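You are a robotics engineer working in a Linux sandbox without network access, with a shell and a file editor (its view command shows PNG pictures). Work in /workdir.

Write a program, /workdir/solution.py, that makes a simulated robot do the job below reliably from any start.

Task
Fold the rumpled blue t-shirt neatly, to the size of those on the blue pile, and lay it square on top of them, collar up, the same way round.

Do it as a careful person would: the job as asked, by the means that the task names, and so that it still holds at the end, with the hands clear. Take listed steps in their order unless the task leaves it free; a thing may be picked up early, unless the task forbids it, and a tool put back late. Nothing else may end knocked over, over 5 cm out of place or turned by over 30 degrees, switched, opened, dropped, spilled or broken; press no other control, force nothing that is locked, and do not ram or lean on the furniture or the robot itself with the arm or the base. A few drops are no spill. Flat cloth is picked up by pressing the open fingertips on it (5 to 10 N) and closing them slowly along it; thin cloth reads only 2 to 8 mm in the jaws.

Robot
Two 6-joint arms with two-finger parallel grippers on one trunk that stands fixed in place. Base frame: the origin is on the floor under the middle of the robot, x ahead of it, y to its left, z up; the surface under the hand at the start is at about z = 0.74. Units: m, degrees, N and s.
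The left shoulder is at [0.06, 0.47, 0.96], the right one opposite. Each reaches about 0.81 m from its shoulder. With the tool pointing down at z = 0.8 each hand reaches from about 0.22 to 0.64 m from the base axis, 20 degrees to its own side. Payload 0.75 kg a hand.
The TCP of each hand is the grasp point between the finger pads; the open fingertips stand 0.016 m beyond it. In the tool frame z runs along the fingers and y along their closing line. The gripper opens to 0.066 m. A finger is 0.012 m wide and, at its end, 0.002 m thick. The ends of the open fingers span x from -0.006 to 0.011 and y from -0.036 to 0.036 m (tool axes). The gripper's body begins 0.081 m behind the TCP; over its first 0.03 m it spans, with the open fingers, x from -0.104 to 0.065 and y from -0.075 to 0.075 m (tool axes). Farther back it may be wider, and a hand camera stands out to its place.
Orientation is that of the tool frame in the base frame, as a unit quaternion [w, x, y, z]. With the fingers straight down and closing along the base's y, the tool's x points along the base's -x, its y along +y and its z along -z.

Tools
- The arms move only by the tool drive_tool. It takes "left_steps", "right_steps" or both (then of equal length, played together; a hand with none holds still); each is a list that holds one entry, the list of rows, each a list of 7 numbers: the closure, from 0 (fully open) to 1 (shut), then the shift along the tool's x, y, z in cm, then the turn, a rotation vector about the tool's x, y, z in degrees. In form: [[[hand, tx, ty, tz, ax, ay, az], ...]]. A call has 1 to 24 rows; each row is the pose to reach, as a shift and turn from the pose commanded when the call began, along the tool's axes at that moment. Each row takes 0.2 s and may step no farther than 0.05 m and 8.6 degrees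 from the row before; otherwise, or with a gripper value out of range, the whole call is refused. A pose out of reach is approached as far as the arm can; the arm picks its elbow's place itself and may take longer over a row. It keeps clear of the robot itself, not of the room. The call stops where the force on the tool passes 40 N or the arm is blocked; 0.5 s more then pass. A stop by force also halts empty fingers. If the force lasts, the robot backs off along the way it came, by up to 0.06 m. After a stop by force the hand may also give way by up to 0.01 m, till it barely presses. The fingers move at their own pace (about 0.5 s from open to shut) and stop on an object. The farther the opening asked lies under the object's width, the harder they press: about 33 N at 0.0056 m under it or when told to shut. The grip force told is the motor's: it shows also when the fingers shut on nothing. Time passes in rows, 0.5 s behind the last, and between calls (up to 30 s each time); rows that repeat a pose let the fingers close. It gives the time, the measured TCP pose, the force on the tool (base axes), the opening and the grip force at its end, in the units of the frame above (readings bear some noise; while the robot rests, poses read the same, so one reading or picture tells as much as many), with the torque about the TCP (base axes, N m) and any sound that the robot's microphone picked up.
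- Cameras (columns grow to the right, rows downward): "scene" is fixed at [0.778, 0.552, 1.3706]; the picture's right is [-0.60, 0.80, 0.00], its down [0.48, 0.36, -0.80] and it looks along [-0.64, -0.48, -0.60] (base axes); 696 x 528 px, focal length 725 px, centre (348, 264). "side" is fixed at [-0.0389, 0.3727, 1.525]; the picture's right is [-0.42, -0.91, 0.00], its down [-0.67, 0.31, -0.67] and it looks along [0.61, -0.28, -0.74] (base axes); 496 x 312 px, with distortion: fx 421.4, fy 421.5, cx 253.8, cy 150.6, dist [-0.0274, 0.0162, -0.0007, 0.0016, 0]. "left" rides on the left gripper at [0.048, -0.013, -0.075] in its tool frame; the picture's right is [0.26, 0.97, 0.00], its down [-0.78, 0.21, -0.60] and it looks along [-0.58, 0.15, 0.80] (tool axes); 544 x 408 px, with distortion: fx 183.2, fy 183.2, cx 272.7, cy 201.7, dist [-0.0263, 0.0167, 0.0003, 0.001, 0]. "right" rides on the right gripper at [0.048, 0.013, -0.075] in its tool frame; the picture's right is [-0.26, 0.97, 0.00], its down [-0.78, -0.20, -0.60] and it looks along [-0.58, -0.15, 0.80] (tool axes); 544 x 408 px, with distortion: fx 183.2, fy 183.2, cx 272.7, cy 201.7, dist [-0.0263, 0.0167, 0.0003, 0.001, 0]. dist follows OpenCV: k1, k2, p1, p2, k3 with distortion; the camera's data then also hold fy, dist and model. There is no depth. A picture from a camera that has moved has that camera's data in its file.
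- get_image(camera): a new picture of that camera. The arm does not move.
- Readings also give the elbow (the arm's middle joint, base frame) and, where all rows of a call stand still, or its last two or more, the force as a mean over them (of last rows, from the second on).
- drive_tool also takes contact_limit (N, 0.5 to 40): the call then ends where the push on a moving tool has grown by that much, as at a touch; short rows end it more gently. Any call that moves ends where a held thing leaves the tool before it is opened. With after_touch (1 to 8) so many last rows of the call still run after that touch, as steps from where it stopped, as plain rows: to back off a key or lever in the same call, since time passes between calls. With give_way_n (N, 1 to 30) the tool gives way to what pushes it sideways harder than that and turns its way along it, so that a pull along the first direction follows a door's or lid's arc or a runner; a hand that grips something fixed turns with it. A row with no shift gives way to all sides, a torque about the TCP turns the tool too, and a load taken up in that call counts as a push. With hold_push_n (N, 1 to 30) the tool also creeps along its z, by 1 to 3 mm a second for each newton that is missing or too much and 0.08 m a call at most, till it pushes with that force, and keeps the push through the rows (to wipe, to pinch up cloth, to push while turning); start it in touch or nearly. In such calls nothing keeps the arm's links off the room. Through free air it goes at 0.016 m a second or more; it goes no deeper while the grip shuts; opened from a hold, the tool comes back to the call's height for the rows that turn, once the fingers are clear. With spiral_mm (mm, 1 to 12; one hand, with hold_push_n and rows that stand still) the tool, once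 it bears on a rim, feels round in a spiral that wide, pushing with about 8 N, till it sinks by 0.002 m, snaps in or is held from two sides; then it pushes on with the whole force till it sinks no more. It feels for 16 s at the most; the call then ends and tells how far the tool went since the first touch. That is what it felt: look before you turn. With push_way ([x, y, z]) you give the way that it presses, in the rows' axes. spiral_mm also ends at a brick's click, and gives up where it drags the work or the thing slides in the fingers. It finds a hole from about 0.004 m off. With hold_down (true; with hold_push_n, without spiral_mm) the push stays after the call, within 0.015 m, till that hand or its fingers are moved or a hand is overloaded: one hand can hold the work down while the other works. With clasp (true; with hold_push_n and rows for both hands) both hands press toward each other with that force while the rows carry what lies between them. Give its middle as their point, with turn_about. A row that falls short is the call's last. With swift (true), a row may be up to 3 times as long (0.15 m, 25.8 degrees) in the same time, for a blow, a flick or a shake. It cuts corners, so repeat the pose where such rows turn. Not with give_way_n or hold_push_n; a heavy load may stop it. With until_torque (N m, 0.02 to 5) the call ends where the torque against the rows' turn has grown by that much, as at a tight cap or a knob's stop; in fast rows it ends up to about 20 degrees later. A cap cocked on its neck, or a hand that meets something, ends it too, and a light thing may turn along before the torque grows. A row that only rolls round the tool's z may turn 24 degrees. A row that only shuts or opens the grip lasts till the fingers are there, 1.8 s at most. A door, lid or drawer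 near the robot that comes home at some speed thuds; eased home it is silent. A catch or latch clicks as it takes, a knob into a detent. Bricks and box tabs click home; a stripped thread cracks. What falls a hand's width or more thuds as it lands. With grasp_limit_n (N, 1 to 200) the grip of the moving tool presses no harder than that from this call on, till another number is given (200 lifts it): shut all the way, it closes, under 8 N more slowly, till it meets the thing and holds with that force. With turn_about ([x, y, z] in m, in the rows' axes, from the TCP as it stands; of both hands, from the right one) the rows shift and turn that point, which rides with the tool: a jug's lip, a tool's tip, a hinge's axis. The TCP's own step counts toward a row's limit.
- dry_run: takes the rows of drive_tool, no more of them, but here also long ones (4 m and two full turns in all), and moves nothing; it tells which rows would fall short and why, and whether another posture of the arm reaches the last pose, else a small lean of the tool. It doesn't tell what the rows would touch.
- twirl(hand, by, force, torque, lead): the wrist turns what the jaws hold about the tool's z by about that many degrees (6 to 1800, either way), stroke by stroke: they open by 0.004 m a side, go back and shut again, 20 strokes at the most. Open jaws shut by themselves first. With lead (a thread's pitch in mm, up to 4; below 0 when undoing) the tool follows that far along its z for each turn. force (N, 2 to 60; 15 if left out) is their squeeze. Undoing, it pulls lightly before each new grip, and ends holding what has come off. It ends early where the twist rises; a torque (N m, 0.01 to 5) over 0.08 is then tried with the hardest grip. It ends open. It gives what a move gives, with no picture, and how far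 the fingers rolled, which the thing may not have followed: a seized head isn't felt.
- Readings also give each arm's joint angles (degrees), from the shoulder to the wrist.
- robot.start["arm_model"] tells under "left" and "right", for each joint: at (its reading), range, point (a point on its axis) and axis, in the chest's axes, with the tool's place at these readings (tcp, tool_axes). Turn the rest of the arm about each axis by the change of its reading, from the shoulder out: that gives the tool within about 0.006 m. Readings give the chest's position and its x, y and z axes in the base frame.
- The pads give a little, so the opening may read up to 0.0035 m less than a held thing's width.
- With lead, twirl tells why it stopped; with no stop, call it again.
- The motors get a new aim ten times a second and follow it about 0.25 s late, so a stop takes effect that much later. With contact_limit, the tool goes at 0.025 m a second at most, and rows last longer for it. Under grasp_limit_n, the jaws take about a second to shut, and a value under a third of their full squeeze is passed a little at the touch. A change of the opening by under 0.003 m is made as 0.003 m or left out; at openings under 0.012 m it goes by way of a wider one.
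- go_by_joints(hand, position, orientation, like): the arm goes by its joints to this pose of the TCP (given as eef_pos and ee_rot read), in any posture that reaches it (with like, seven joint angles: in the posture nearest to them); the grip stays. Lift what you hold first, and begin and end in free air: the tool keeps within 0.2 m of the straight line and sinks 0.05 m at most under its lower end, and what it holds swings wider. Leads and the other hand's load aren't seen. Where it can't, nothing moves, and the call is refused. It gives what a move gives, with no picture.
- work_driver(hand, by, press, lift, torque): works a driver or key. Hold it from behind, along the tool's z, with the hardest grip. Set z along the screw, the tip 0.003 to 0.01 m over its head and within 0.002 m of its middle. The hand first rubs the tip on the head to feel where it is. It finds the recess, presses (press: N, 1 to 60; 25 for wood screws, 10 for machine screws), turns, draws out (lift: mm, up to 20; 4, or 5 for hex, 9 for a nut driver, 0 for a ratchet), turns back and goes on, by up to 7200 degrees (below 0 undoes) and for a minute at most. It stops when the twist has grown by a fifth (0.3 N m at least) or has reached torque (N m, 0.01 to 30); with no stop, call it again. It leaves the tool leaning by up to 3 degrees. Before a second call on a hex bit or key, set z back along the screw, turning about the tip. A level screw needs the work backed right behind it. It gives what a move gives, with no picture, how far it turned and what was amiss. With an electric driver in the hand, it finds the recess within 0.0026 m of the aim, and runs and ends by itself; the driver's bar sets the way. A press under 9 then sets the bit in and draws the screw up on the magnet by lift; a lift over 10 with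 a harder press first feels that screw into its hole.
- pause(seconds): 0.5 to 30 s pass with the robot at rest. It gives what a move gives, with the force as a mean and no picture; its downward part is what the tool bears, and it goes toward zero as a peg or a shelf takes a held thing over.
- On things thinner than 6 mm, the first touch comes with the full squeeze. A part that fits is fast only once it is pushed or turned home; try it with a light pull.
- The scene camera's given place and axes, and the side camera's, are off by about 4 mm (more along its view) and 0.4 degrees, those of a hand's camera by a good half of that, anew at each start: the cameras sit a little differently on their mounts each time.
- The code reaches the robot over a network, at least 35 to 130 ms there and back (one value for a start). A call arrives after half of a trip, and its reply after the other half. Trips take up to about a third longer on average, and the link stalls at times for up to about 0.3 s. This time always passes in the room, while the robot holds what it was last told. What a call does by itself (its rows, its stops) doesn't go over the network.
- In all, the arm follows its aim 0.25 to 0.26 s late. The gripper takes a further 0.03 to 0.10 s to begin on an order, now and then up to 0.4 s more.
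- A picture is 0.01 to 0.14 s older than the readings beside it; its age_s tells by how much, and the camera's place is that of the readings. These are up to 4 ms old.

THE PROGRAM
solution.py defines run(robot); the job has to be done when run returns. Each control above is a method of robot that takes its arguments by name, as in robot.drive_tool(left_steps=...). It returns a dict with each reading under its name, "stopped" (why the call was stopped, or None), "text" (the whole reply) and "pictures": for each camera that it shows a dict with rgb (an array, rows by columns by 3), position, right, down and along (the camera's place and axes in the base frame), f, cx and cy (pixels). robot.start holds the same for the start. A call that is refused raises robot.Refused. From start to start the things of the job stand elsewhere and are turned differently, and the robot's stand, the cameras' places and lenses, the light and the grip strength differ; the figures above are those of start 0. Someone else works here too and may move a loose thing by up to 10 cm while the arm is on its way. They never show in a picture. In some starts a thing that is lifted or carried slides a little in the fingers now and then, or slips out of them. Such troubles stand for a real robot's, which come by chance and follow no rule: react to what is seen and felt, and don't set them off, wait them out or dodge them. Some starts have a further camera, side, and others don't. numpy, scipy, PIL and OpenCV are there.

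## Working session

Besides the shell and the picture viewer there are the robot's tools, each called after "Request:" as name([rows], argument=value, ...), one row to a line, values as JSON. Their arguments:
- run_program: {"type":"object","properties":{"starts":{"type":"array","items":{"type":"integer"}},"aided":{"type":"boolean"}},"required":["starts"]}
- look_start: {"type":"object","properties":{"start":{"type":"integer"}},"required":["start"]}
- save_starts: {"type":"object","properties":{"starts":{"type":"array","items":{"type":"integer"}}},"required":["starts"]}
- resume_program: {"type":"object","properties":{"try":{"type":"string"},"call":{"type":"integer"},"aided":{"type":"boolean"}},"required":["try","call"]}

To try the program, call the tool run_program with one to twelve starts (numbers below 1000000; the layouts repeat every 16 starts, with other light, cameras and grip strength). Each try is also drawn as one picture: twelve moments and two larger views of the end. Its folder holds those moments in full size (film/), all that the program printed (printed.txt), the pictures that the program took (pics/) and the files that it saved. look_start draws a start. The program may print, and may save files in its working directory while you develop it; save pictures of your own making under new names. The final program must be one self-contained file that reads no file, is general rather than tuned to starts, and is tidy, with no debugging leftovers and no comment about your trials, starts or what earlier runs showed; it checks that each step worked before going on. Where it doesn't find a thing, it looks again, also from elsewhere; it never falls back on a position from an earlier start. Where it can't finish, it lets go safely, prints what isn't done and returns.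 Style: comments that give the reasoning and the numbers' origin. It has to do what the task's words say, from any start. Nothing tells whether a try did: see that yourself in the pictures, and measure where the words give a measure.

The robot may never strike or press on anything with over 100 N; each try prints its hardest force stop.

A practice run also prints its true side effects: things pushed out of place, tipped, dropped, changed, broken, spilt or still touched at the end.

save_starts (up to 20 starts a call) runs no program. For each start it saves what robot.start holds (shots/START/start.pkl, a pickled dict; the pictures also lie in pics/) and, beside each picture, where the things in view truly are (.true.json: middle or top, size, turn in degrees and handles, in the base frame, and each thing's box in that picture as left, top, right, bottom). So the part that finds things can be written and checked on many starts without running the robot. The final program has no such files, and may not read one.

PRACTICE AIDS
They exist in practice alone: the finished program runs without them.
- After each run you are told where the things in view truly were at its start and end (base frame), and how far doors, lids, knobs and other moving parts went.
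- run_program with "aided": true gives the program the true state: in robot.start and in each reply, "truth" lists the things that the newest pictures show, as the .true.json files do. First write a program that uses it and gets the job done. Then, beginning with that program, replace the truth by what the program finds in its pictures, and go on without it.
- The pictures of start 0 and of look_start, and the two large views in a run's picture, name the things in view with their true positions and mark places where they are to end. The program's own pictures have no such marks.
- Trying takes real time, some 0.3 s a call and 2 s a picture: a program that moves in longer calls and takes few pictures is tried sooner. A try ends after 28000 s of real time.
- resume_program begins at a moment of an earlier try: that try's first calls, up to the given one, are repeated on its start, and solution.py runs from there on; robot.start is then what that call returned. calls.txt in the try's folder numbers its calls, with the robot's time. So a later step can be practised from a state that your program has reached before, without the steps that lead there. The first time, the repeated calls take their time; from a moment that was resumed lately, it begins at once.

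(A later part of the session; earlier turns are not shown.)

```bash
cd /workdir; for s in 704 705 706 707 708 710 712 714 715 717 718 719; do echo == $s; grep -E "^(span|stack|SETB|laid|pack|half|neck)" runs/022_start$s/dbg.txt | cut -c1-260; done
```

```text
== 704
pack foot [0.292 0.205] 4.5 0.42634922 width 0.494 collar [ 0.326 -0.035] 1.0 clear 0.060428794 hem -0.078 -0.07 foot [-0.001, 0.04, 0.04, -0.0, 0.003]
neckline [ 0.532 -0.088] -85.5 0.82440525
half: fold 0.29 hem 0.593 upper 0.262 y {'right': -0.035407087034314166, 'left': 0.5195929129656858} out 0.235
pack foot [0.306 0.269] 4.5 0.80797905 width 0.468 collar [ 0.356 -0.014] -2.5 clear 0.118633814 hem -0.042 -0.039 foot [0.006, -0.0, -0.002, -0.001, 0.003]
pack foot [0.307 0.269] 4.5 0.80514324 width 0.472 collar [ 0.356 -0.015] -3.0 clear 0.122092634 hem -0.04 -0.039 foot [0.005, -0.0, -0.002, 0.001, 0.005]
pack foot [0.345 0.202] -21.0 0.9279714 width 0.485 collar [ 0.34  -0.013] -4.5 clear 0.40246952 hem 0.019 0.019 foot [-0.002, -0.0, -0.001, -0.0, -0.002]
span 0.306 L 0.34 hem 0.019 gap 0.062 c -0.016 hangs 1
laid on [ 0.441 -0.333] -72.181
stack [-0.016  0.035] -5.0 0.57986176 overhang 0.027
stack [-0.007  0.025] -4.0 0.8354504 overhang 0.02
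== 705
pack foot [0.393 0.177] -4.0 0.38891172 width 0.494 collar [ 0.324 -0.029] 2.0 clear 0.051618133 hem -0.077 -0.068 foot [-0.004, 0.04, 0.04, -0.006, -0.0]
SETBACK the shirt has left the right hand
pack foot [0.283 0.312] -0.5 0.837202 width 0.494 collar [0.309 0.005] 5.0 clear 0.043471 hem 0.014 0.107 foot [-0.001, 0.001, -0.005, -0.0, 0.002]
SETBACK the fingers do not get hold of the cloth
pack foot [0.283 0.312] -0.5 0.83953357 width 0.494 collar [0.313 0.049] -6.5 clear 0.04685794 hem 0.015 0.14 foot [-0.001, 0.001, -0.003, -0.0, 0.003]
neckline [ 0.535 -0.008] -85.5 0.69057846
half: fold 0.328 hem 0.631 upper 0.262 y {'right': -0.08558341274309017, 'left': 0.4494165872569098} out 0.215
pack foot [0.336 0.242] -3.5 0.8343437 width 0.494 collar [0.365 0.033] -4.5 clear 0.041050635 hem -0.086 -0.102 foot [0.003, 0.001, -0.001, 0.002, 0.001]
SETBACK the shirt lies too much in a heap to tell its corner and sleeve
pack foot [0.336 0.243] -3.5 0.8328462 width 0.494 collar [0.343 0.019] -10.0 clear 0.0456499 hem -0.056 -0.068 foot [0.003, 0.001, -0.0, 0.002, 0.001]
SETBACK the shirt lies too much in a heap to tell its corner and sleeve
== 706
pack foot [0.306 0.164] 4.5 0.3926456 width 0.494 collar [0.316 0.053] -6.0 clear 0.059647765 hem -0.047 -0.033 foot [-0.001, 0.04, 0.04, -0.004, 0.003]
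neckline [ 0.54  -0.087] -86.5 0.79710495
half: fold 0.29 hem 0.593 upper 0.262 y {'right': -0.035407087034314166, 'left': 0.5195929129656858} out 0.235
pack foot [0.296 0.27 ] 0.5 0.8987049 width 0.493 collar [0.347 0.002] -2.5 clear 0.36431238 hem -0.023 -0.009 foot [0.01, 0.003, -0.0, 0.003, 0.004]
pack foot [0.296 0.269] 0.0 0.89795965 width 0.491 collar [0.347 0.006] -1.5 clear 0.3973991 hem -0.028 -0.01 foot [0.008, 0.002, -0.0, 0.004, 0.006]
pack foot [0.345 0.21 ] -20.5 0.9241079 width 0.487 collar [0.361 0.004] -1.0 clear 0.41375035 hem -0.009 -0.002 foot [0.008, 0.001, -0.003, -0.0, 0.001]
span 0.315 L 0.361 hem -0.009 gap 0.05 c -0.018 hangs 1
laid on [ 0.436 -0.335] -76.724
stack [ 0.008 -0.003] -1.0 0.5449185 overhang 0.016
stack [0.01  0.005] -4.0 0.5781594 overhang 0.017
== 707
pack foot [0.384 0.16 ] 16.0 0.36965194 width 0.494 collar [ 0.327 -0.029] -9.5 clear 0.056370534 hem -0.054 -0.047 foot [-0.004, 0.04, 0.04, -0.006, 0.002]
neckline [ 0.534 -0.087] -87.0 0.84293216
half: fold 0.29 hem 0.593 upper 0.262 y {'right': -0.035407087034314166, 'left': 0.5195929129656858} out 0.235
pack foot [0.293 0.262] 1.0 0.95027006 width 0.491 collar [0.367 0.023] 4.5 clear 0.12662552 hem -0.064 -0.057 foot [0.003, -0.001, -0.001, -0.001, 0.001]
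pack foot [0.293 0.262] 1.0 0.9403833 width 0.491 collar [0.367 0.023] 4.0 clear 0.12436539 hem -0.061 -0.056 foot [0.003, -0.0, -0.003, -0.001, 0.004]
pack foot [0.343 0.214] -21.0 0.9286495 width 0.482 collar [0.373 0.013] 2.5 clear 0.42181265 hem -0.032 -0.008 foot [0.004, 0.001, -0.002, 0.001, 0.003]
span 0.335 L 0.373 hem -0.032 gap 0.05 c -0.017 hangs 1
laid on [ 0.427 -0.326] -82.224
stack [-0.    -0.009] 1.0 0.64295965 overhang 0.075
stack [-0.007 -0.027] -2.5 0.7010501 overhang 0.056
== 708
pack foot [0.358 0.127] 18.0 0.36847132 width 0.494 collar [ 0.32  -0.018] -7.5 clear 0.058070526 hem -0.056 -0.046 foot [-0.013, 0.04, 0.04, -0.009, 0.002]
neckline [ 0.547 -0.085] -85.5 0.8433732
half: fold 0.29 hem 0.593 upper 0.262 y {'right': -0.035407087034314166, 'left': 0.5195929129656858} out 0.235
pack foot [0.302 0.264] 2.0 0.8305568 width 0.479 collar [0.358 0.016] 1.5 clear 0.1418025 hem -0.057 -0.062 foot [-0.0, -0.003, 0.015, -0.001, -0.003]
pack foot [0.3   0.264] 2.0 0.83008766 width 0.48 collar [0.36  0.016] 1.5 clear 0.15319371 hem -0.057 -0.061 foot [0.001, -0.001, 0.016, -0.001, -0.003]
pack foot [0.344 0.213] -22.0 0.9539407 width 0.489 collar [0.355 0.008] 0.0 clear 0.48105815 hem -0.015 0.0 foot [0.004, 0.001, 0.001, 0.0, -0.002]
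span 0.298 L 0.355 hem -0.015 gap 0.055 c -0.02 hangs 1
laid on [ 0.427 -0.328] -72.898
stack [-0.022  0.013] 9.5 0.5173783 overhang 0.046
stack [-0.011 -0.002] 8.0 0.66060346 overhang 0.035
== 710
pack foot [0.295 0.142] 5.5 0.4330481 width 0.494 collar [ 0.325 -0.024] 3.5 clear 0.048597883 hem -0.087 -0.075 foot [-0.004, 0.04, 0.04, -0.001, 0.0]
neckline [ 0.532 -0.091] -88.0 0.8309787
half: fold 0.29 hem 0.593 upper 0.262 y {'right': -0.035407087034314166, 'left': 0.5195929129656858} out 0.235
pack foot [0.299 0.262] -1.0 0.82168317 width 0.473 collar [0.335 0.01 ] 0.0 clear 0.31825522 hem -0.01 -0.002 foot [-0.003, 0.006, 0.001, 0.001, 0.004]
pack foot [0.299 0.261] -1.0 0.8233542 width 0.474 collar [0.335 0.01 ] 0.0 clear 0.322546 hem -0.01 -0.002 foot [-0.003, 0.006, 0.001, 0.001, 0.004]
pack foot [0.343 0.2  ] -20.5 0.9139916 width 0.48 collar [0.347 0.014] 0.0 clear 0.47106013 hem -0.003 0.004 foot [-0.004, -0.001, 0.001, -0.001, -0.001]
span 0.302 L 0.347 hem -0.003 gap 0.05 c -0.014 hangs 1
laid on [ 0.434 -0.336] -74.311
stack [0.002 0.005] -2.5 0.535334 overhang 0.008
stack [-0.006 -0.009] -2.0 0.55744505 overhang 0.019
== 712
pack foot [0.297 0.164] 9.0 0.4226608 width 0.494 collar [ 0.327 -0.024] 3.5 clear 0.062615976 hem -0.083 -0.074 foot [-0.003, 0.04, 0.04, -0.003, -0.0]
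neckline [ 0.506 -0.098] -87.5 0.84329575
half: fold 0.29 hem 0.593 upper 0.262 y {'right': -0.035407087034314166, 'left': 0.5095929129656858} out 0.225
pack foot [0.302 0.266] 0.0 0.79097587 width 0.469 collar [0.325 0.005] -1.5 clear 0.25312555 hem 0.001 0.009 foot [-0.004, 0.004, -0.004, 0.004, 0.01]
pack foot [0.302 0.267] 0.0 0.79398584 width 0.471 collar [0.325 0.005] -1.5 clear 0.2380825 hem 0.002 0.011 foot [-0.004, 0.004, -0.002, 0.006, 0.008]
pack foot [0.349 0.202] -20.5 0.88394874 width 0.478 collar [ 0.339 -0.004] -2.0 clear 0.5143901 hem 0.031 0.032 foot [-0.005, 0.004, -0.001, -0.001, -0.0]
span 0.32 L 0.339 hem 0.031 gap 0.066 c -0.015 hangs 1
laid on [ 0.433 -0.327] -82.181
stack [-0.024  0.014] -1.5 0.6090934 overhang 0.014
stack [-0.032  0.014] -1.5 0.595857 overhang 0.014
== 714
pack foot [0.393 0.132] 6.0 0.40854445 width 0.494 collar [ 0.328 -0.027] 3.0 clear 0.054698903 hem -0.083 -0.073 foot [-0.004, 0.04, 0.04, -0.001, 0.0]
neckline [ 0.572 -0.09 ] -85.0 0.8194916
half: fold 0.32 hem 0.623 upper 0.262 y {'right': -0.0740247640931796, 'left': 0.4809752359068204} out 0.235
pack foot [0.331 0.224] 4.0 0.85179853 width 0.47 collar [ 0.336 -0.015] -4.5 clear 0.35242948 hem -0.012 -0.008 foot [0.001, 0.0, 0.001, -0.002, 0.0]
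pack foot [0.331 0.225] 4.0 0.85285246 width 0.47 collar [ 0.336 -0.015] -4.5 clear 0.3497125 hem -0.012 -0.006 foot [0.001, -0.002, 0.001, -0.001, -0.0]
pack foot [0.351 0.193] -20.0 0.9212655 width 0.482 collar [ 0.346 -0.02 ] -4.0 clear 0.51321083 hem 0.027 0.029 foot [-0.0, -0.002, 0.002, -0.001, -0.001]
span 0.311 L 0.346 hem 0.027 gap 0.066 c -0.017 hangs 1
laid on [ 0.445 -0.32 ] -84.464
stack [-0.014  0.029] -5.5 0.69369006 overhang 0.016
stack [0.002 0.01 ] -0.5 0.8087334 overhang 0.027
== 715
pack foot [0.369 0.122] 7.0 0.39729157 width 0.494 collar [ 0.323 -0.026] 4.0 clear 0.057875786 hem -0.082 -0.072 foot [-0.003, 0.04, 0.04, -0.005, 0.001]
SETBACK stopped in row 1 (left hand): the arm was blocked; the commanded pose is now the measured one
pack foot [0.307 0.288] -1.5 0.66610897 width 0.494 collar [ 0.351 -0.032] -0.5 clear 0.078952804 hem -0.014 -0.011 foot [-0.001, 0.001, 0.003, -0.02, -0.02]
SETBACK the shirt lies too much in a heap to tell its corner and sleeve
pack foot [0.304 0.288] -1.0 0.6617415 width 0.494 collar [ 0.355 -0.034] -0.5 clear 0.07751333 hem -0.017 -0.013 foot [-0.0, 0.001, 0.003, -0.02, -0.02]
SETBACK the shirt lies too much in a heap to tell its corner and sleeve
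pack foot [0.304 0.288] -1.0 0.663291 width 0.494 collar [ 0.353 -0.032] -1.0 clear 0.08205322 hem -0.013 -0.01 foot [-0.002, -0.001, 0.002, -0.02, -0.02]
SETBACK the shirt lies too much in a heap to tell its corner and sleeve
== 717
pack foot [0.38  0.138] 13.5 0.38966867 width 0.494 collar [ 0.329 -0.023] 4.0 clear 0.06175519 hem -0.084 -0.074 foot [-0.002, 0.04, 0.04, -0.005, 0.001]
neckline [ 0.593 -0.074] -79.5 0.9383287
half: fold 0.326 hem 0.629 upper 0.262 y {'right': -0.08215821179704391, 'left': 0.4728417882029561} out 0.235
pack foot [0.338 0.213] 1.0 0.8446759 width 0.475 collar [0.369 0.032] 5.5 clear 0.1079065 hem -0.07 -0.07 foot [-0.003, 0.0, 0.002, 0.001, -0.002]
pack foot [0.34  0.214] 1.5 0.8586725 width 0.476 collar [0.369 0.027] 5.0 clear 0.10508897 hem -0.07 -0.069 foot [-0.002, 0.002, 0.0, -0.001, -0.003]
pack foot [0.359 0.19 ] -22.5 0.94837415 width 0.49 collar [0.359 0.01 ] 0.5 clear 0.40461305 hem -0.003 -0.0 foot [0.001, -0.0, -0.001, 0.001, 0.003]
span 0.318 L 0.359 hem -0.003 gap 0.05 c -0.013 hangs 1
laid on [ 0.448 -0.318] -81.572
stack [-0.014  0.009] 2.0 0.61055315 overhang 0.016
stack [-0.01  -0.006] 0.5 0.8155171 overhang 0.011
== 718
pack foot [0.388 0.155] 3.0 0.4039156 width 0.494 collar [0.328 0.004] 6.5 clear 0.05667207 hem -0.093 -0.084 foot [-0.005, 0.04, 0.04, -0.005, 0.0]
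neckline [ 0.573 -0.069] -83.0 0.86846495
half: fold 0.324 hem 0.627 upper 0.262 y {'right': -0.07976747807060491, 'left': 0.4752325219293951} out 0.235
pack foot [0.344 0.219] 3.5 0.76362365 width 0.47 collar [ 0.339 -0.004] -2.0 clear 0.18150783 hem -0.028 -0.021 foot [-0.003, -0.001, 0.016, -0.002, -0.003]
pack foot [0.344 0.219] 3.5 0.7581975 width 0.47 collar [ 0.339 -0.004] -2.0 clear 0.18271253 hem -0.029 -0.019 foot [-0.003, -0.001, 0.016, -0.003, -0.003]
pack foot [0.36  0.191] -21.5 0.91939276 width 0.486 collar [ 0.344 -0.01 ] -3.5 clear 0.4636053 hem 0.023 0.027 foot [-0.002, -0.001, 0.002, -0.001, 0.001]
span 0.306 L 0.344 hem 0.023 gap 0.066 c -0.016 hangs 1
laid on [ 0.45  -0.308] -74.506
stack [-0.012  0.009] -4.0 0.5887515 overhang 0.024
stack [-0.007  0.003] 2.5 0.6082203 overhang 0.034
== 719
pack foot [0.36 0.19] 16.5 0.41187552 width 0.494 collar [ 0.32  -0.031] 1.0 clear 0.061946474 hem -0.076 -0.067 foot [-0.0, 0.04, 0.04, -0.001, -0.001]
neckline [ 0.541 -0.099] -86.5 0.77380735
half: fold 0.29 hem 0.593 upper 0.262 y {'right': -0.035407087034314166, 'left': 0.5195929129656858} out 0.235
pack foot [0.307 0.258] 2.0 0.87016135 width 0.472 collar [ 0.333 -0.003] -2.0 clear 0.21164693 hem -0.018 -0.007 foot [0.003, -0.002, 0.003, 0.0, -0.0]
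pack foot [0.307 0.257] 2.0 0.87263703 width 0.475 collar [ 0.333 -0.003] -2.5 clear 0.2209898 hem -0.015 -0.008 foot [0.003, -0.002, 0.002, 0.0, -0.0]
pack foot [0.347 0.205] -19.5 0.9233233 width 0.476 collar [0.341 0.01 ] -0.5 clear 0.5519745 hem 0.015 0.02 foot [0.002, -0.001, 0.0, 0.001, -0.001]
span 0.299 L 0.341 hem 0.015 gap 0.064 c -0.012 hangs 1
laid on [ 0.428 -0.326] -77.724
stack [-0.022  0.008] 0.5 0.5405894 overhang 0.02
stack [-0.013  0.022] 1.5 0.75807476 overhang 0.027
```

```bash
cd /workdir; cat dev/nv.py; cat dev/t23.py; cat dev/stk.py; ls runs | sed 's/_start.*//' | uniq -c | tail -8; nproc
```

```text
import sys,glob,pickle,os,json,time
exec(open('/workdir/dev/cur.py').read())
sys.path.insert(0,'/workdir/dev')
from geo import load
def say(*a): print('     ',' '.join(str(round(x, 3)) if isinstance(x, float) else str(x) for x in a))
def dirs(run):
    ds=sorted([d for r in run.split(',') for d in glob.glob(f'/workdir/runs/{r}*')],key=lambda d:(d.split('/')[-1][:3],int(''.join(c for c in d.split('start')[-1].split('_')[0] if c.isdigit()))))
    if os.environ.get('S'): ds=[d for d in ds if d.split('start')[-1] in os.environ['S'].split(',')]
    return ds
def nm(d): return d.split('/')[-1].replace('_start',' s')
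def events(d):
    """list of ('look',[(cam,file,reading)]) and ('pic',name of preceding call,(cam,file,reading))"""
    lg=pickle.load(open(d+'/log.pkl','rb')); fs={c:sorted(glob.glob(f'{d}/pics/*_{c}.png'))[1:] for c in('left','right','side','scene')}
    out=[]; prev=None; cur=None; last=None
    for e in lg:
        if e[1].startswith('pic'):
            c=e[1][4:]; f=fs[c].pop(0); it=(c,f,dict(prev,**e[2]),e[0])
            if cur is not None: cur.append(it)
            else: out.append((last,[it]))
        elif e[1].startswith('look'):
            if cur is None or (last=='look' and len([x for x in cur if x[0]==cur[0][0]])>=2 and 0): cur=[]; out.append(('look',cur))
        else: cur=None
        if 'left_eef_pos' in e[2]: prev=e[2]; last=e[1]
    return out
def pose_of(r,h):
    R=Rotation.from_quat(np.roll(r[h+'_ee_rot'],-1)).as_matrix(); return np.array(r[h+'_eef_pos'])+TIP*R[:,2],R
class E(Eyes):
    def __init__(s): Eyes.__init__(s,None)
    def v(s,it,close=False):
        v=View(load(it[1]),it[0],*pose_of(it[2],it[0]),s.wrist_error[it[0]],s.white[it[0]] if close else None); s.white[it[0]]=v.white; return v
    def group(s,g):
        views=[s.v(it) for it in g if it[0] in SIDE]; known=len(s.table)==4
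        calibrate(views,s.table,0.7 if known else 3.0)
        if not known: s.wrist_error={h:np.mean([v.wrist.T@v.error for v in views if v.hand==h],0) for h in SIDE}
        return views
class Canvas:
    def __init__(s,views,z,frame,up,left,res,power=4):
        s.f,s.up,s.left,s.res=frame,up,left,res
        U,W=np.meshgrid(np.arange(up[1],up[0],-res),np.arange(left[1],left[0],-res),indexing='ij'); pts=raised(frame.at(U,W),z); tot=0; wt=1e-9
        for v in views:
            way=pts-v.pose()[0]; w=((v.sample(~v.hidden,pts)>0.99)*(way[...,2]**2/np.sum(way**2,-1))**power)[...,None]; tot=tot+w*v.sample(v.rgb,pts); wt=wt+w
        s.im=np.clip(tot/wt*1.05,0,255).astype(np.uint8).copy()
    def px(s,p):
        o=s.f.own(np.asarray(p,float)[...,:2]); return np.round(np.stack([(s.left[1]-o[...,1])/s.res,(s.up[1]-o[...,0])/s.res],-1)).astype(np.int32)
    def line(s,pts,c=(255,0,0)): cv2.polylines(s.im,[s.px(pts)],False,c,1)
    def dot(s,p,c=(255,0,0),r=2): cv2.circle(s.im,tuple(int(x) for x in s.px(p)),r,c,-1)
    def text(s,t,row=0): cv2.putText(s.im,t,(3,14+15*row),0,0.45,(255,0,0),1)
def sheet(ims,cols):
    ims=list(ims); h=max(i.shape[0] for i in ims); w=max(i.shape[1] for i in ims)
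    ims=[np.pad(i,((0,h-i.shape[0]),(0,w-i.shape[1]),(0,0))) for i in ims]
    while len(ims)%cols: ims.append(np.zeros_like(ims[0]))
    cv2.imwrite(os.environ.get('O','/workdir/dev/v.png'),np.vstack([np.hstack(ims[i:i+cols]) for i in range(0,len(ims),cols)])[:,:,::-1])
BASE=Frame([0,0],0)
exec(open('/workdir/dev/nv.py').read())
# t23 RUN step cam:i,cam:i cols
ims=[]
for d in dirs(sys.argv[1]):
    for c in sys.argv[3].split(','):
        cam,i=c.split(':'); i=int(i)
        its=[it for k,g in events(d) if k==sys.argv[2] for it in g if it[0]==cam]
        if len(its)>i:
            im=load(its[i][1])['rgb'].copy(); f=int(os.environ.get('W',400))/im.shape[1]; im=cv2.resize(im,None,fx=f,fy=f,interpolation=cv2.INTER_AREA); cv2.putText(im,nm(d)+' '+c,(3,14),0,0.5,(255,0,0),1); ims.append(im)
        else: ims.append(np.zeros((10,10,3),np.uint8))
sheet(ims,int(sys.argv[4]))
exec(open('/workdir/dev/nv.py').read())
import re
np.set_printoptions(precision=3,suppress=True,linewidth=220,legacy='1.25')
# the pack before the lay (P=1) or the stack right after it
ims=[]
for d in dirs(sys.argv[1]):
    t=open(d+'/dbg.txt').read(); m=re.search(r'laid on \[ *(\S+) +(\S+) *\] (\S+)\n\[(\d+)',t)
    if not m: continue
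    cx,cy,a,n=map(float,m.groups()); L=[g for k,g in events(d) if k=='look' and g]; e=E(); e.group(L[0]); sl=re.findall(r'\nspan (.*)',t)[-1]
    before=[g for g in L if g[0][3]<n][-1]; after=[g for g in L if g[0][3]>n][0]
    if os.environ.get('P'):
        V=e.group(before); cv=Canvas(V,0.745,BASE,(0.23,0.75),(-0.22,0.52),0.0012); cv.text(nm(d)); ims.append(cv.im)
        for p in re.findall(r'pinch \w+ \[ *(\S+) +(\S+) *\]',t)[-2:]: cv.dot(np.array(p,float))
        continue
    f=Frame([cx,cy],a); V=e.group([it for it in after if it[0]=='right'][:2]); cv=Canvas(V,float(os.environ.get('Z',0.795)),f,(-0.25,0.22),(-0.19,0.19),0.001,power=12); cv.line(f.at(*Pile(None,None).outline.T)); cv.text(nm(d)); cv.text(sl,1); ims.append(cv.im)
    lg=pickle.load(open(d+'/log.pkl','rb')); last=[x for x in lg if x[0]<n and x[1]=='lay_on_pile'][-1]
    for h in SIDE: cv.dot(pose_of(last[2],h)[0],(255,0,0),3)
    tr=[x for x in lg if x[0]<=after[1][3] and x[2].get('truth')]
    if tr:
        tr=tr[-1][2]['truth']; s=[x for x in tr if x['name']=='blue t-shirt'][0]; b=sorted([x for x in tr if x['name'].startswith('folded')],key=lambda x:-x['centre'][2])[0]; g=Frame(b['centre'][:2],b['yaw']+90-180*round((b['yaw']+90-a)/180))
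        print(nm(d),sl,'| pile',f.origin,round(a),'true-mine',f.own(g.origin),round(g.angle-a,1),'| neck',g.own(np.array(s['neck'][:2])),'corners',*sorted(g.own(np.array(s['corners'])[:,:2]),key=lambda p:np.arctan2(p[1],p[0])),s['top_z'])
        for c in s['corners']: cv.dot(c,(0,160,0),3)
        cv.dot(s['neck'],(0,160,0),3)
sheet(ims,int(sys.argv[2]))
      1 015
     12 016
     12 017
     12 018
     12 019
      1 020
     12 021
     12 022
2
```

```bash
cd /workdir; W=440 python dev/t23.py 022 fold_in_half scene:1 4
```

```text
(no output)
```

View /workdir/dev/v.png

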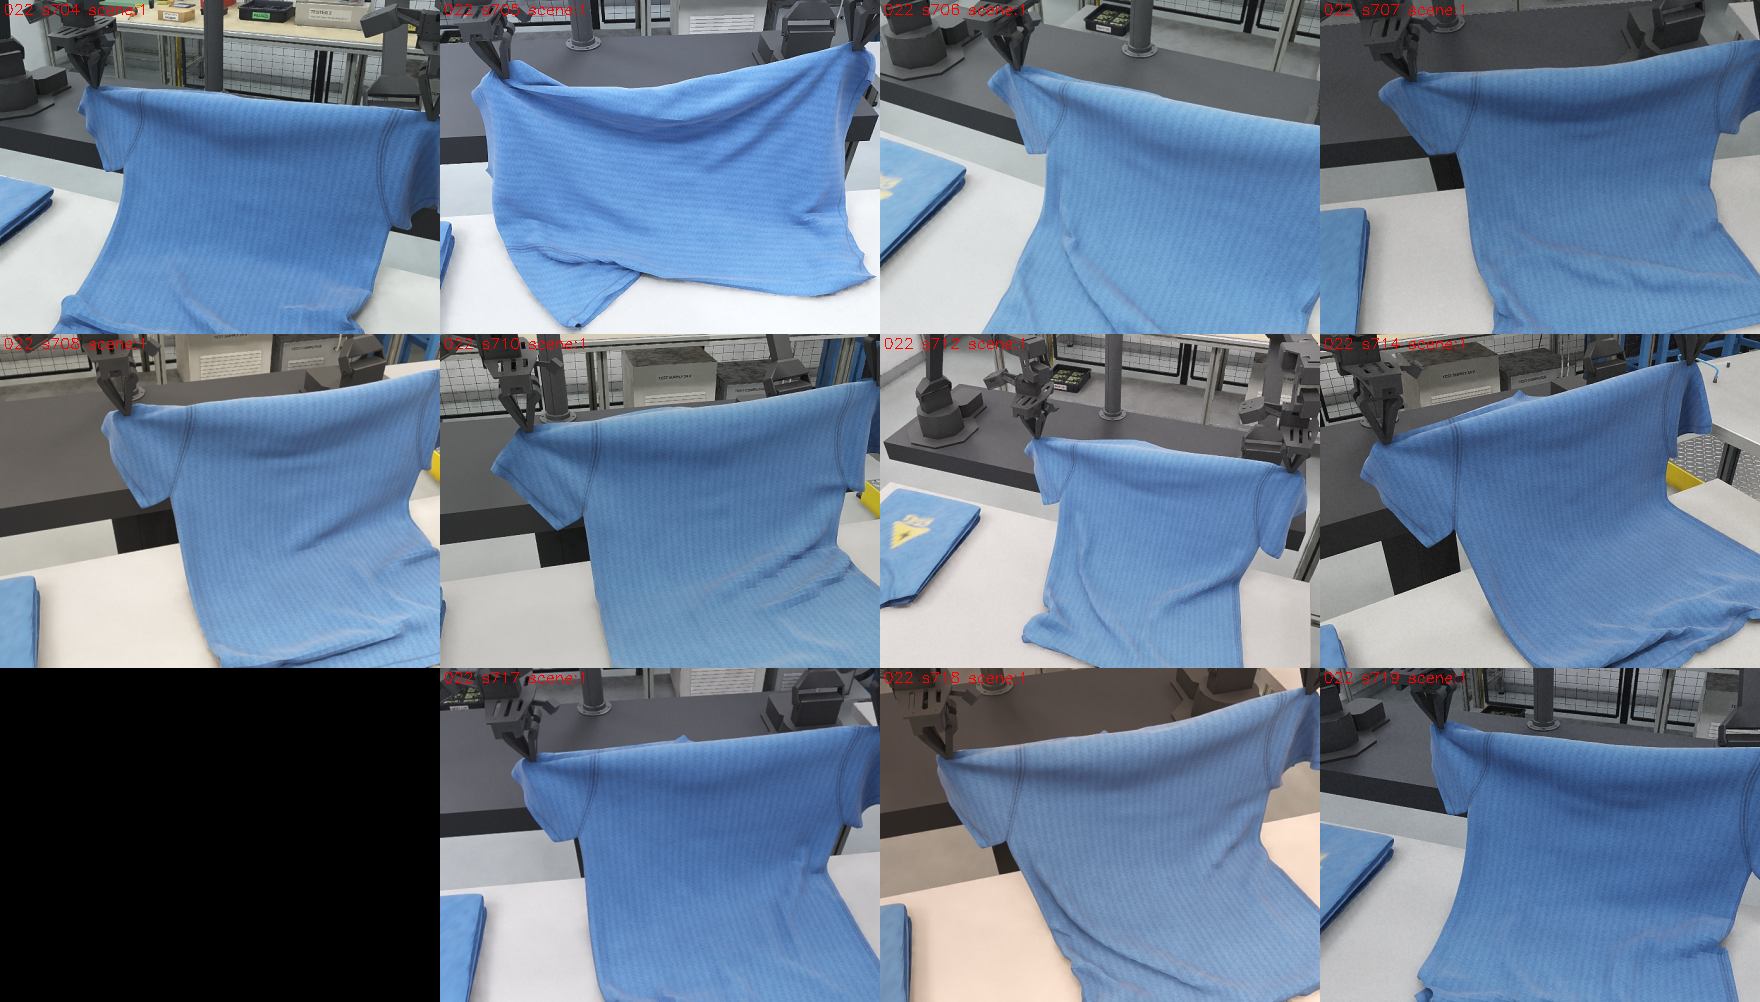

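```bash
cd /workdir; W=440 python dev/t23.py 022 fold_in_half scene:0 4; for s in 704 707 712; do grep -A2 "fold_in_half t=" runs/022_start$s/dbg.txt | cut -c1-110 | head -40; echo; done
```

```text
[35 fold_in_half t=50.0 real=900]  
    l [ 0.285 -0.018  0.805] off [ -5.   9. -17.] F[ 1. -0. -5.] w0.0024 
[36 fold_in_half t=50.8 real=922] go_by_joints 
    l [ 0.287 -0.022  0.804] off [ -3.   5. -18.] F[  5. -10.  -1.] w0.0024 
    r [ 0.675 -0.001  0.933] off [ -2.  -1. -17.] F[-5. -2.  0.] w0.003 
[37 fold_in_half t=56.0 real=1012]  
    l [0.499 0.518 1.38 ] off [-1. -2. -3.] F[-0. -2.  3.] w0.0021 
    r [ 0.513 -0.024  1.313] off [ 13.  11. -30.] F[14. 14. 11.] w0.0027 
[38 fold_in_half t=57.8 real=1027]  
    l [0.585 0.519 1.373] off [  2.  -1. -10.] F[-11.  -2. -13.] w0.0021 
    r [ 0.584 -0.029  1.327] off [  1.   7. -16.] F[-13. -10. -11.] w0.0027 
[40 fold_in_half t=59.4 real=1048]  
    l [0.549 0.516 1.308] off [ 1. -4. -5.] F[-8. -2. -9.] w0.0021 
    r [ 0.558 -0.027  1.239] off [ 10.   8. -34.] F[ 6.  6. -1.] w0.0027 
[41 fold_in_half t=61.2 real=1078]  
    l [0.437 0.519 1.205] off [ 6. -4. -3.] F[ 4. -1.  4.] w0.0021 
    r [ 0.427 -0.038  1.178] off [  4.   6. -19.] F[-2. -2. -6.] w0.0027 
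[42 fold_in_half t=63.6 real=1117]  
    l [0.252 0.522 1.024] off [ 3. -2. -4.] F[ 7. -1.  3.] w0.0021 
    r [ 0.254 -0.04   1.001] off [ 3.  1. -3.] F[0. 2. 2.] w0.0027 
[44 fold_in_half t=64.7 real=1140]  
    l [0.252 0.521 1.002] off [ 0. -1. -2.] F[2. 0. 3.] w0.0021 
    r [ 0.253 -0.038  0.961] off [ 1. -1. -2.] F[2. 3. 4.] w0.0024 
[45 fold_in_half t=66.5 real=1178]  
    l [0.387 0.52  0.925] off [-4. -1. -1.] F[-9. -2. -1.] w0.0021 
    r [ 0.368 -0.037  0.885] off [-3. -3. -6.] F[ -9. -11.  -2.] w0.0027 
[46 fold_in_half t=68.1 real=1213]  
    l [0.492 0.52  0.829] off [-7. -0. -3.] F[-9. -2.  2.] w0.0021 
    r [ 0.457 -0.035  0.814] off [-5. -3. -7.] F[-14. -14.  -0.] w0.0027 
[47 fold_in_half t=69.3 real=1237]  
    l [0.555 0.519 0.765] off [-7. -1. -4.] F[-12.  -2.   2.] w0.0021 
    r [ 0.513 -0.035  0.761] off [-7. -3. -8.] F[-11.  -9.   2.] w0.0027 

[35 fold_in_half t=53.0 real=651]  
    l [ 0.285 -0.012  0.809] off [ -4.  10. -16.] F[ 0.  0. -5.] w0.002 
[36 fold_in_half t=53.9 real=660] go_by_joints 
    l [ 0.287 -0.016  0.809] off [ -2.   6. -16.] F[ 3. -4.  0.] w0.002 
    r [0.675 0.    0.932] off [ -2.   0. -18.] F[-4. -3. -0.] w0.0027 
[37 fold_in_half t=58.9 real=735]  
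    l [0.499 0.517 1.381] off [-1. -2. -2.] F[ 0. -3.  7.] w0.0022 
    r [ 0.514 -0.023  1.308] off [ 14.  12. -35.] F[ 3.  4. -5.] w0.0027 
[38 fold_in_half t=60.7 real=756]  
    l [0.585 0.519 1.374] off [ 2. -1. -9.] F[-6. -2. -6.] w0.0022 
    r [ 0.584 -0.03   1.328] off [  1.   6. -15.] F[-11.  -8. -10.] w0.0027 
[40 fold_in_half t=62.3 real=778]  
    l [0.551 0.518 1.307] off [ 3. -2. -6.] F[-11.  -2. -14.] w0.0022 
    r [ 0.558 -0.027  1.236] off [ 10.   9. -37.] F[ 0.  0. -6.] w0.0027 
[41 fold_in_half t=64.1 real=801]  
    l [0.436 0.519 1.205] off [ 6. -2. -4.] F[ 5. -0.  5.] w0.0022 
    r [ 0.43  -0.038  1.172] off [  7.   6. -27.] F[-1.  1. -6.] w0.0027 
[42 fold_in_half t=66.5 real=832]  
    l [0.252 0.52  1.027] off [ 2. -1. -2.] F[ 5. -0.  3.] w0.0022 
    r [ 0.251 -0.04   1.012] off [ 3.  1. -0.] F[0. 1. 1.] w0.0027 
[44 fold_in_half t=67.6 real=847]  
    l [0.252 0.521 1.002] off [-1. -0. -0.] F[1. 0. 4.] w0.0022 
    r [ 0.252 -0.037  0.96 ] off [-1. -0. -1.] F[-1.  2.  3.] w0.0027 
[45 fold_in_half t=69.4 real=869]  
    l [0.386 0.519 0.921] off [-6. -1. -4.] F[-8. -1. -1.] w0.0022 
    r [ 0.368 -0.037  0.883] off [-4. -2. -7.] F[ -8. -11.  -0.] w0.0027 
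[46 fold_in_half t=71.2 real=890]  
    l [0.495 0.519 0.829] off [-6. -2. -6.] F[-10.  -1.   1.] w0.0022 
    r [ 0.458 -0.034  0.814] off [-4. -1. -9.] F[-14. -15.   0.] w0.0027 
[47 fold_in_half t=72.4 real=904]  
    l [0.555 0.52  0.766] off [-6. -1. -6.] F[-11.  -1.   1.] w0.0022 
    r [ 0.514 -0.035  0.765] off [-6. -1. -5.] F[1. 2. 3.] w0.0027 

[35 fold_in_half t=50.6 real=599]  
    l [ 0.267 -0.023  0.81 ] off [ -3.   9. -14.] F[-0.  2. -6.] w0.0022 
[36 fold_in_half t=51.5 real=609] go_by_joints 
    l [ 0.269 -0.027  0.81 ] off [ -2.   5. -15.] F[ 4. -9.  0.] w0.0022 
    r [0.676 0.002 0.936] off [ -1.   2. -14.] F[-12. -10.   0.] w0.0023 
[37 fold_in_half t=56.8 real=678]  
    l [0.5   0.507 1.384] off [-0. -3. -3.] F[ 1. -2.  6.] w0.0022 
    r [ 0.514 -0.023  1.31 ] off [ 14.  13. -33.] F[11. 10.  7.] w0.0023 
[38 fold_in_half t=58.7 real=702]  
    l [0.586 0.509 1.377] off [  3.  -1. -10.] F[-10.  -0. -10.] w0.0022 
    r [ 0.585 -0.03   1.328] off [  2.   6. -15.] F[-14. -12. -11.] w0.0023 
[40 fold_in_half t=60.4 real=724]  
    l [0.55  0.507 1.313] off [ 2. -2. -4.] F[-8. -1. -9.] w0.0022 
    r [ 0.559 -0.028  1.237] off [ 11.   8. -36.] F[-3. -3. -8.] w0.0023 
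[41 fold_in_half t=62.3 real=748]  
    l [0.44  0.509 1.202] off [ 9. -3. -9.] F[11.  0.  9.] w0.0022 
    r [ 0.428 -0.038  1.173] off [  6.   5. -27.] F[-1. -2. -8.] w0.0023 
[42 fold_in_half t=64.7 real=786]  
    l [0.249 0.511 1.037] off [ 3. -2. -1.] F[ 6. -2.  4.] w0.0022 
    r [ 0.25 -0.04  1.01] off [ 1.  1. -2.] F[0. 4. 2.] w0.0022 
[44 fold_in_half t=66.0 real=804]  
    l [0.252 0.512 1.007] off [-1. -0.  2.] F[ 0. -0.  4.] w0.0022 
    r [ 0.252 -0.035  0.961] off [-2.  2. -1.] F[1. 4. 4.] w0.0022 
[45 fold_in_half t=67.8 real=827]  
    l [0.387 0.506 0.922] off [-7. -3. -4.] F[-8. -2. -1.] w0.0022 
    r [ 0.37  -0.038  0.883] off [-4. -1. -8.] F[-11. -12.  -2.] w0.0022 
[46 fold_in_half t=69.5 real=850]  
    l [0.497 0.511 0.833] off [-9. -2. -4.] F[-9. -1.  1.] w0.0022 
    r [ 0.456 -0.035  0.815] off [-6. -0. -7.] F[-14. -16.   0.] w0.0022 
[47 fold_in_half t=71.0 real=870]  
    l [0.562 0.51  0.762] off [-6. -2. -8.] F[-13.  -2.   2.] w0.0022 
    r [ 0.513 -0.036  0.76 ] off [-8. -0. -9.] F[-16. -13.   3.] w0.0022 
```

View /workdir/dev/v.png

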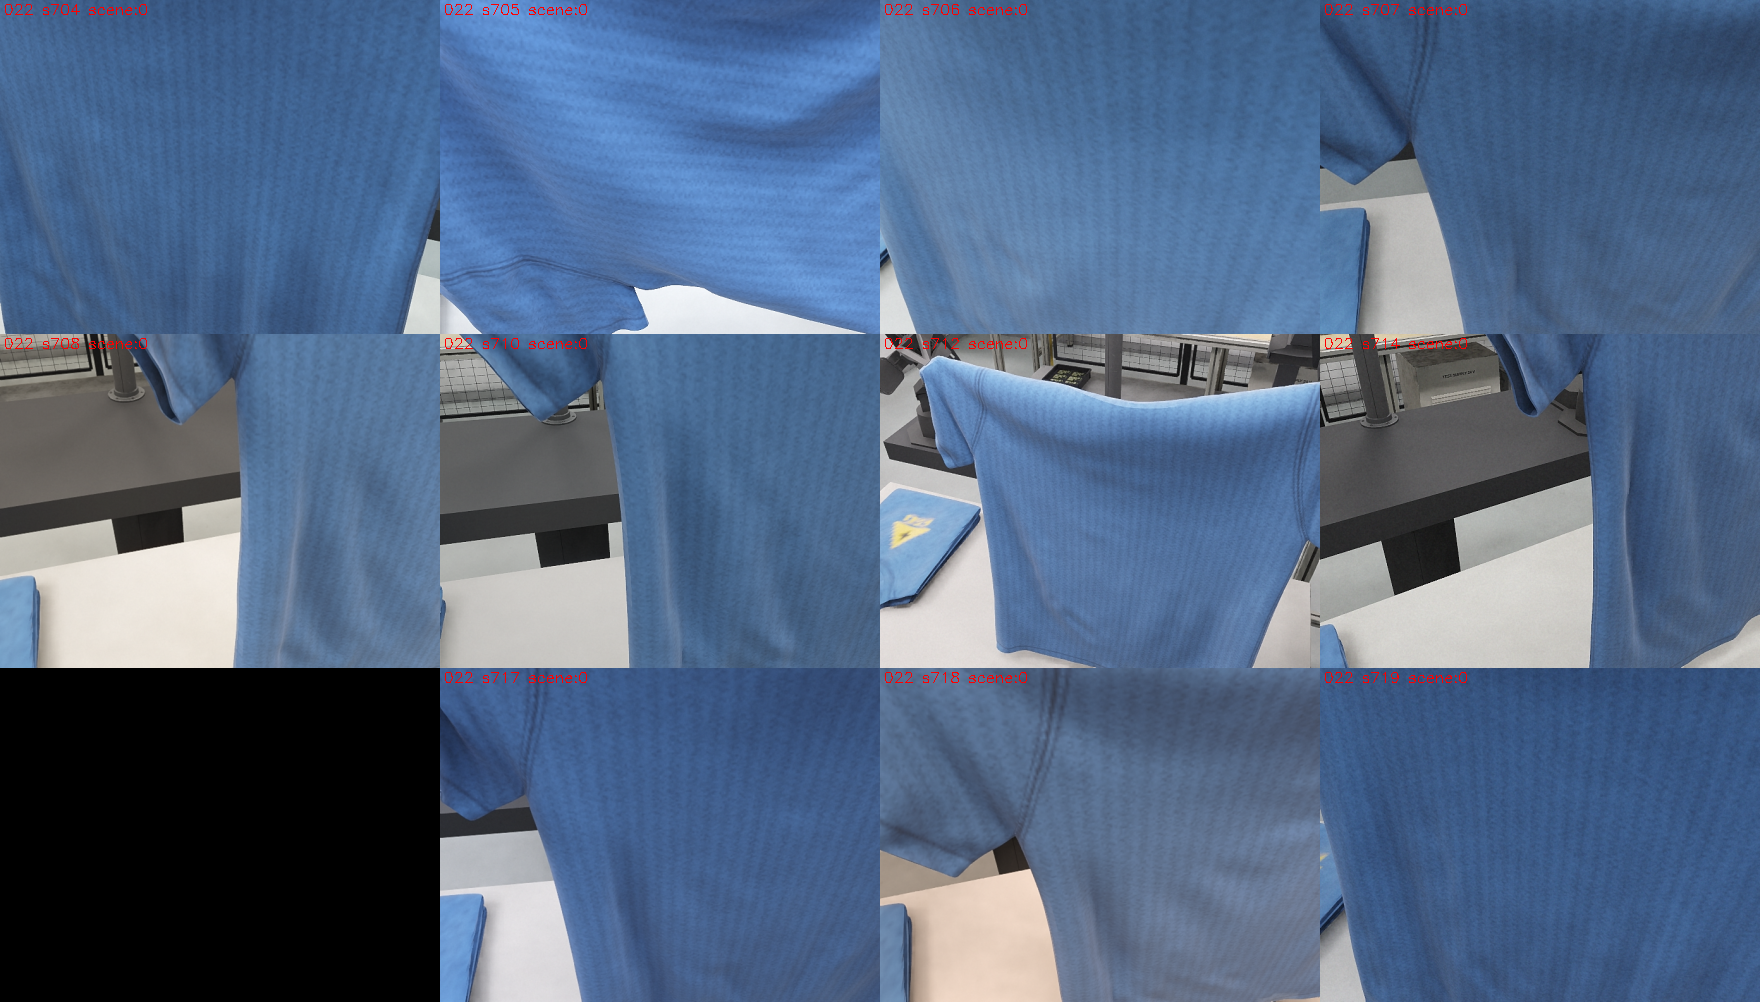

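```bash
cd /workdir; python dev/stk.py 022 5
```

```text
(no output)
```

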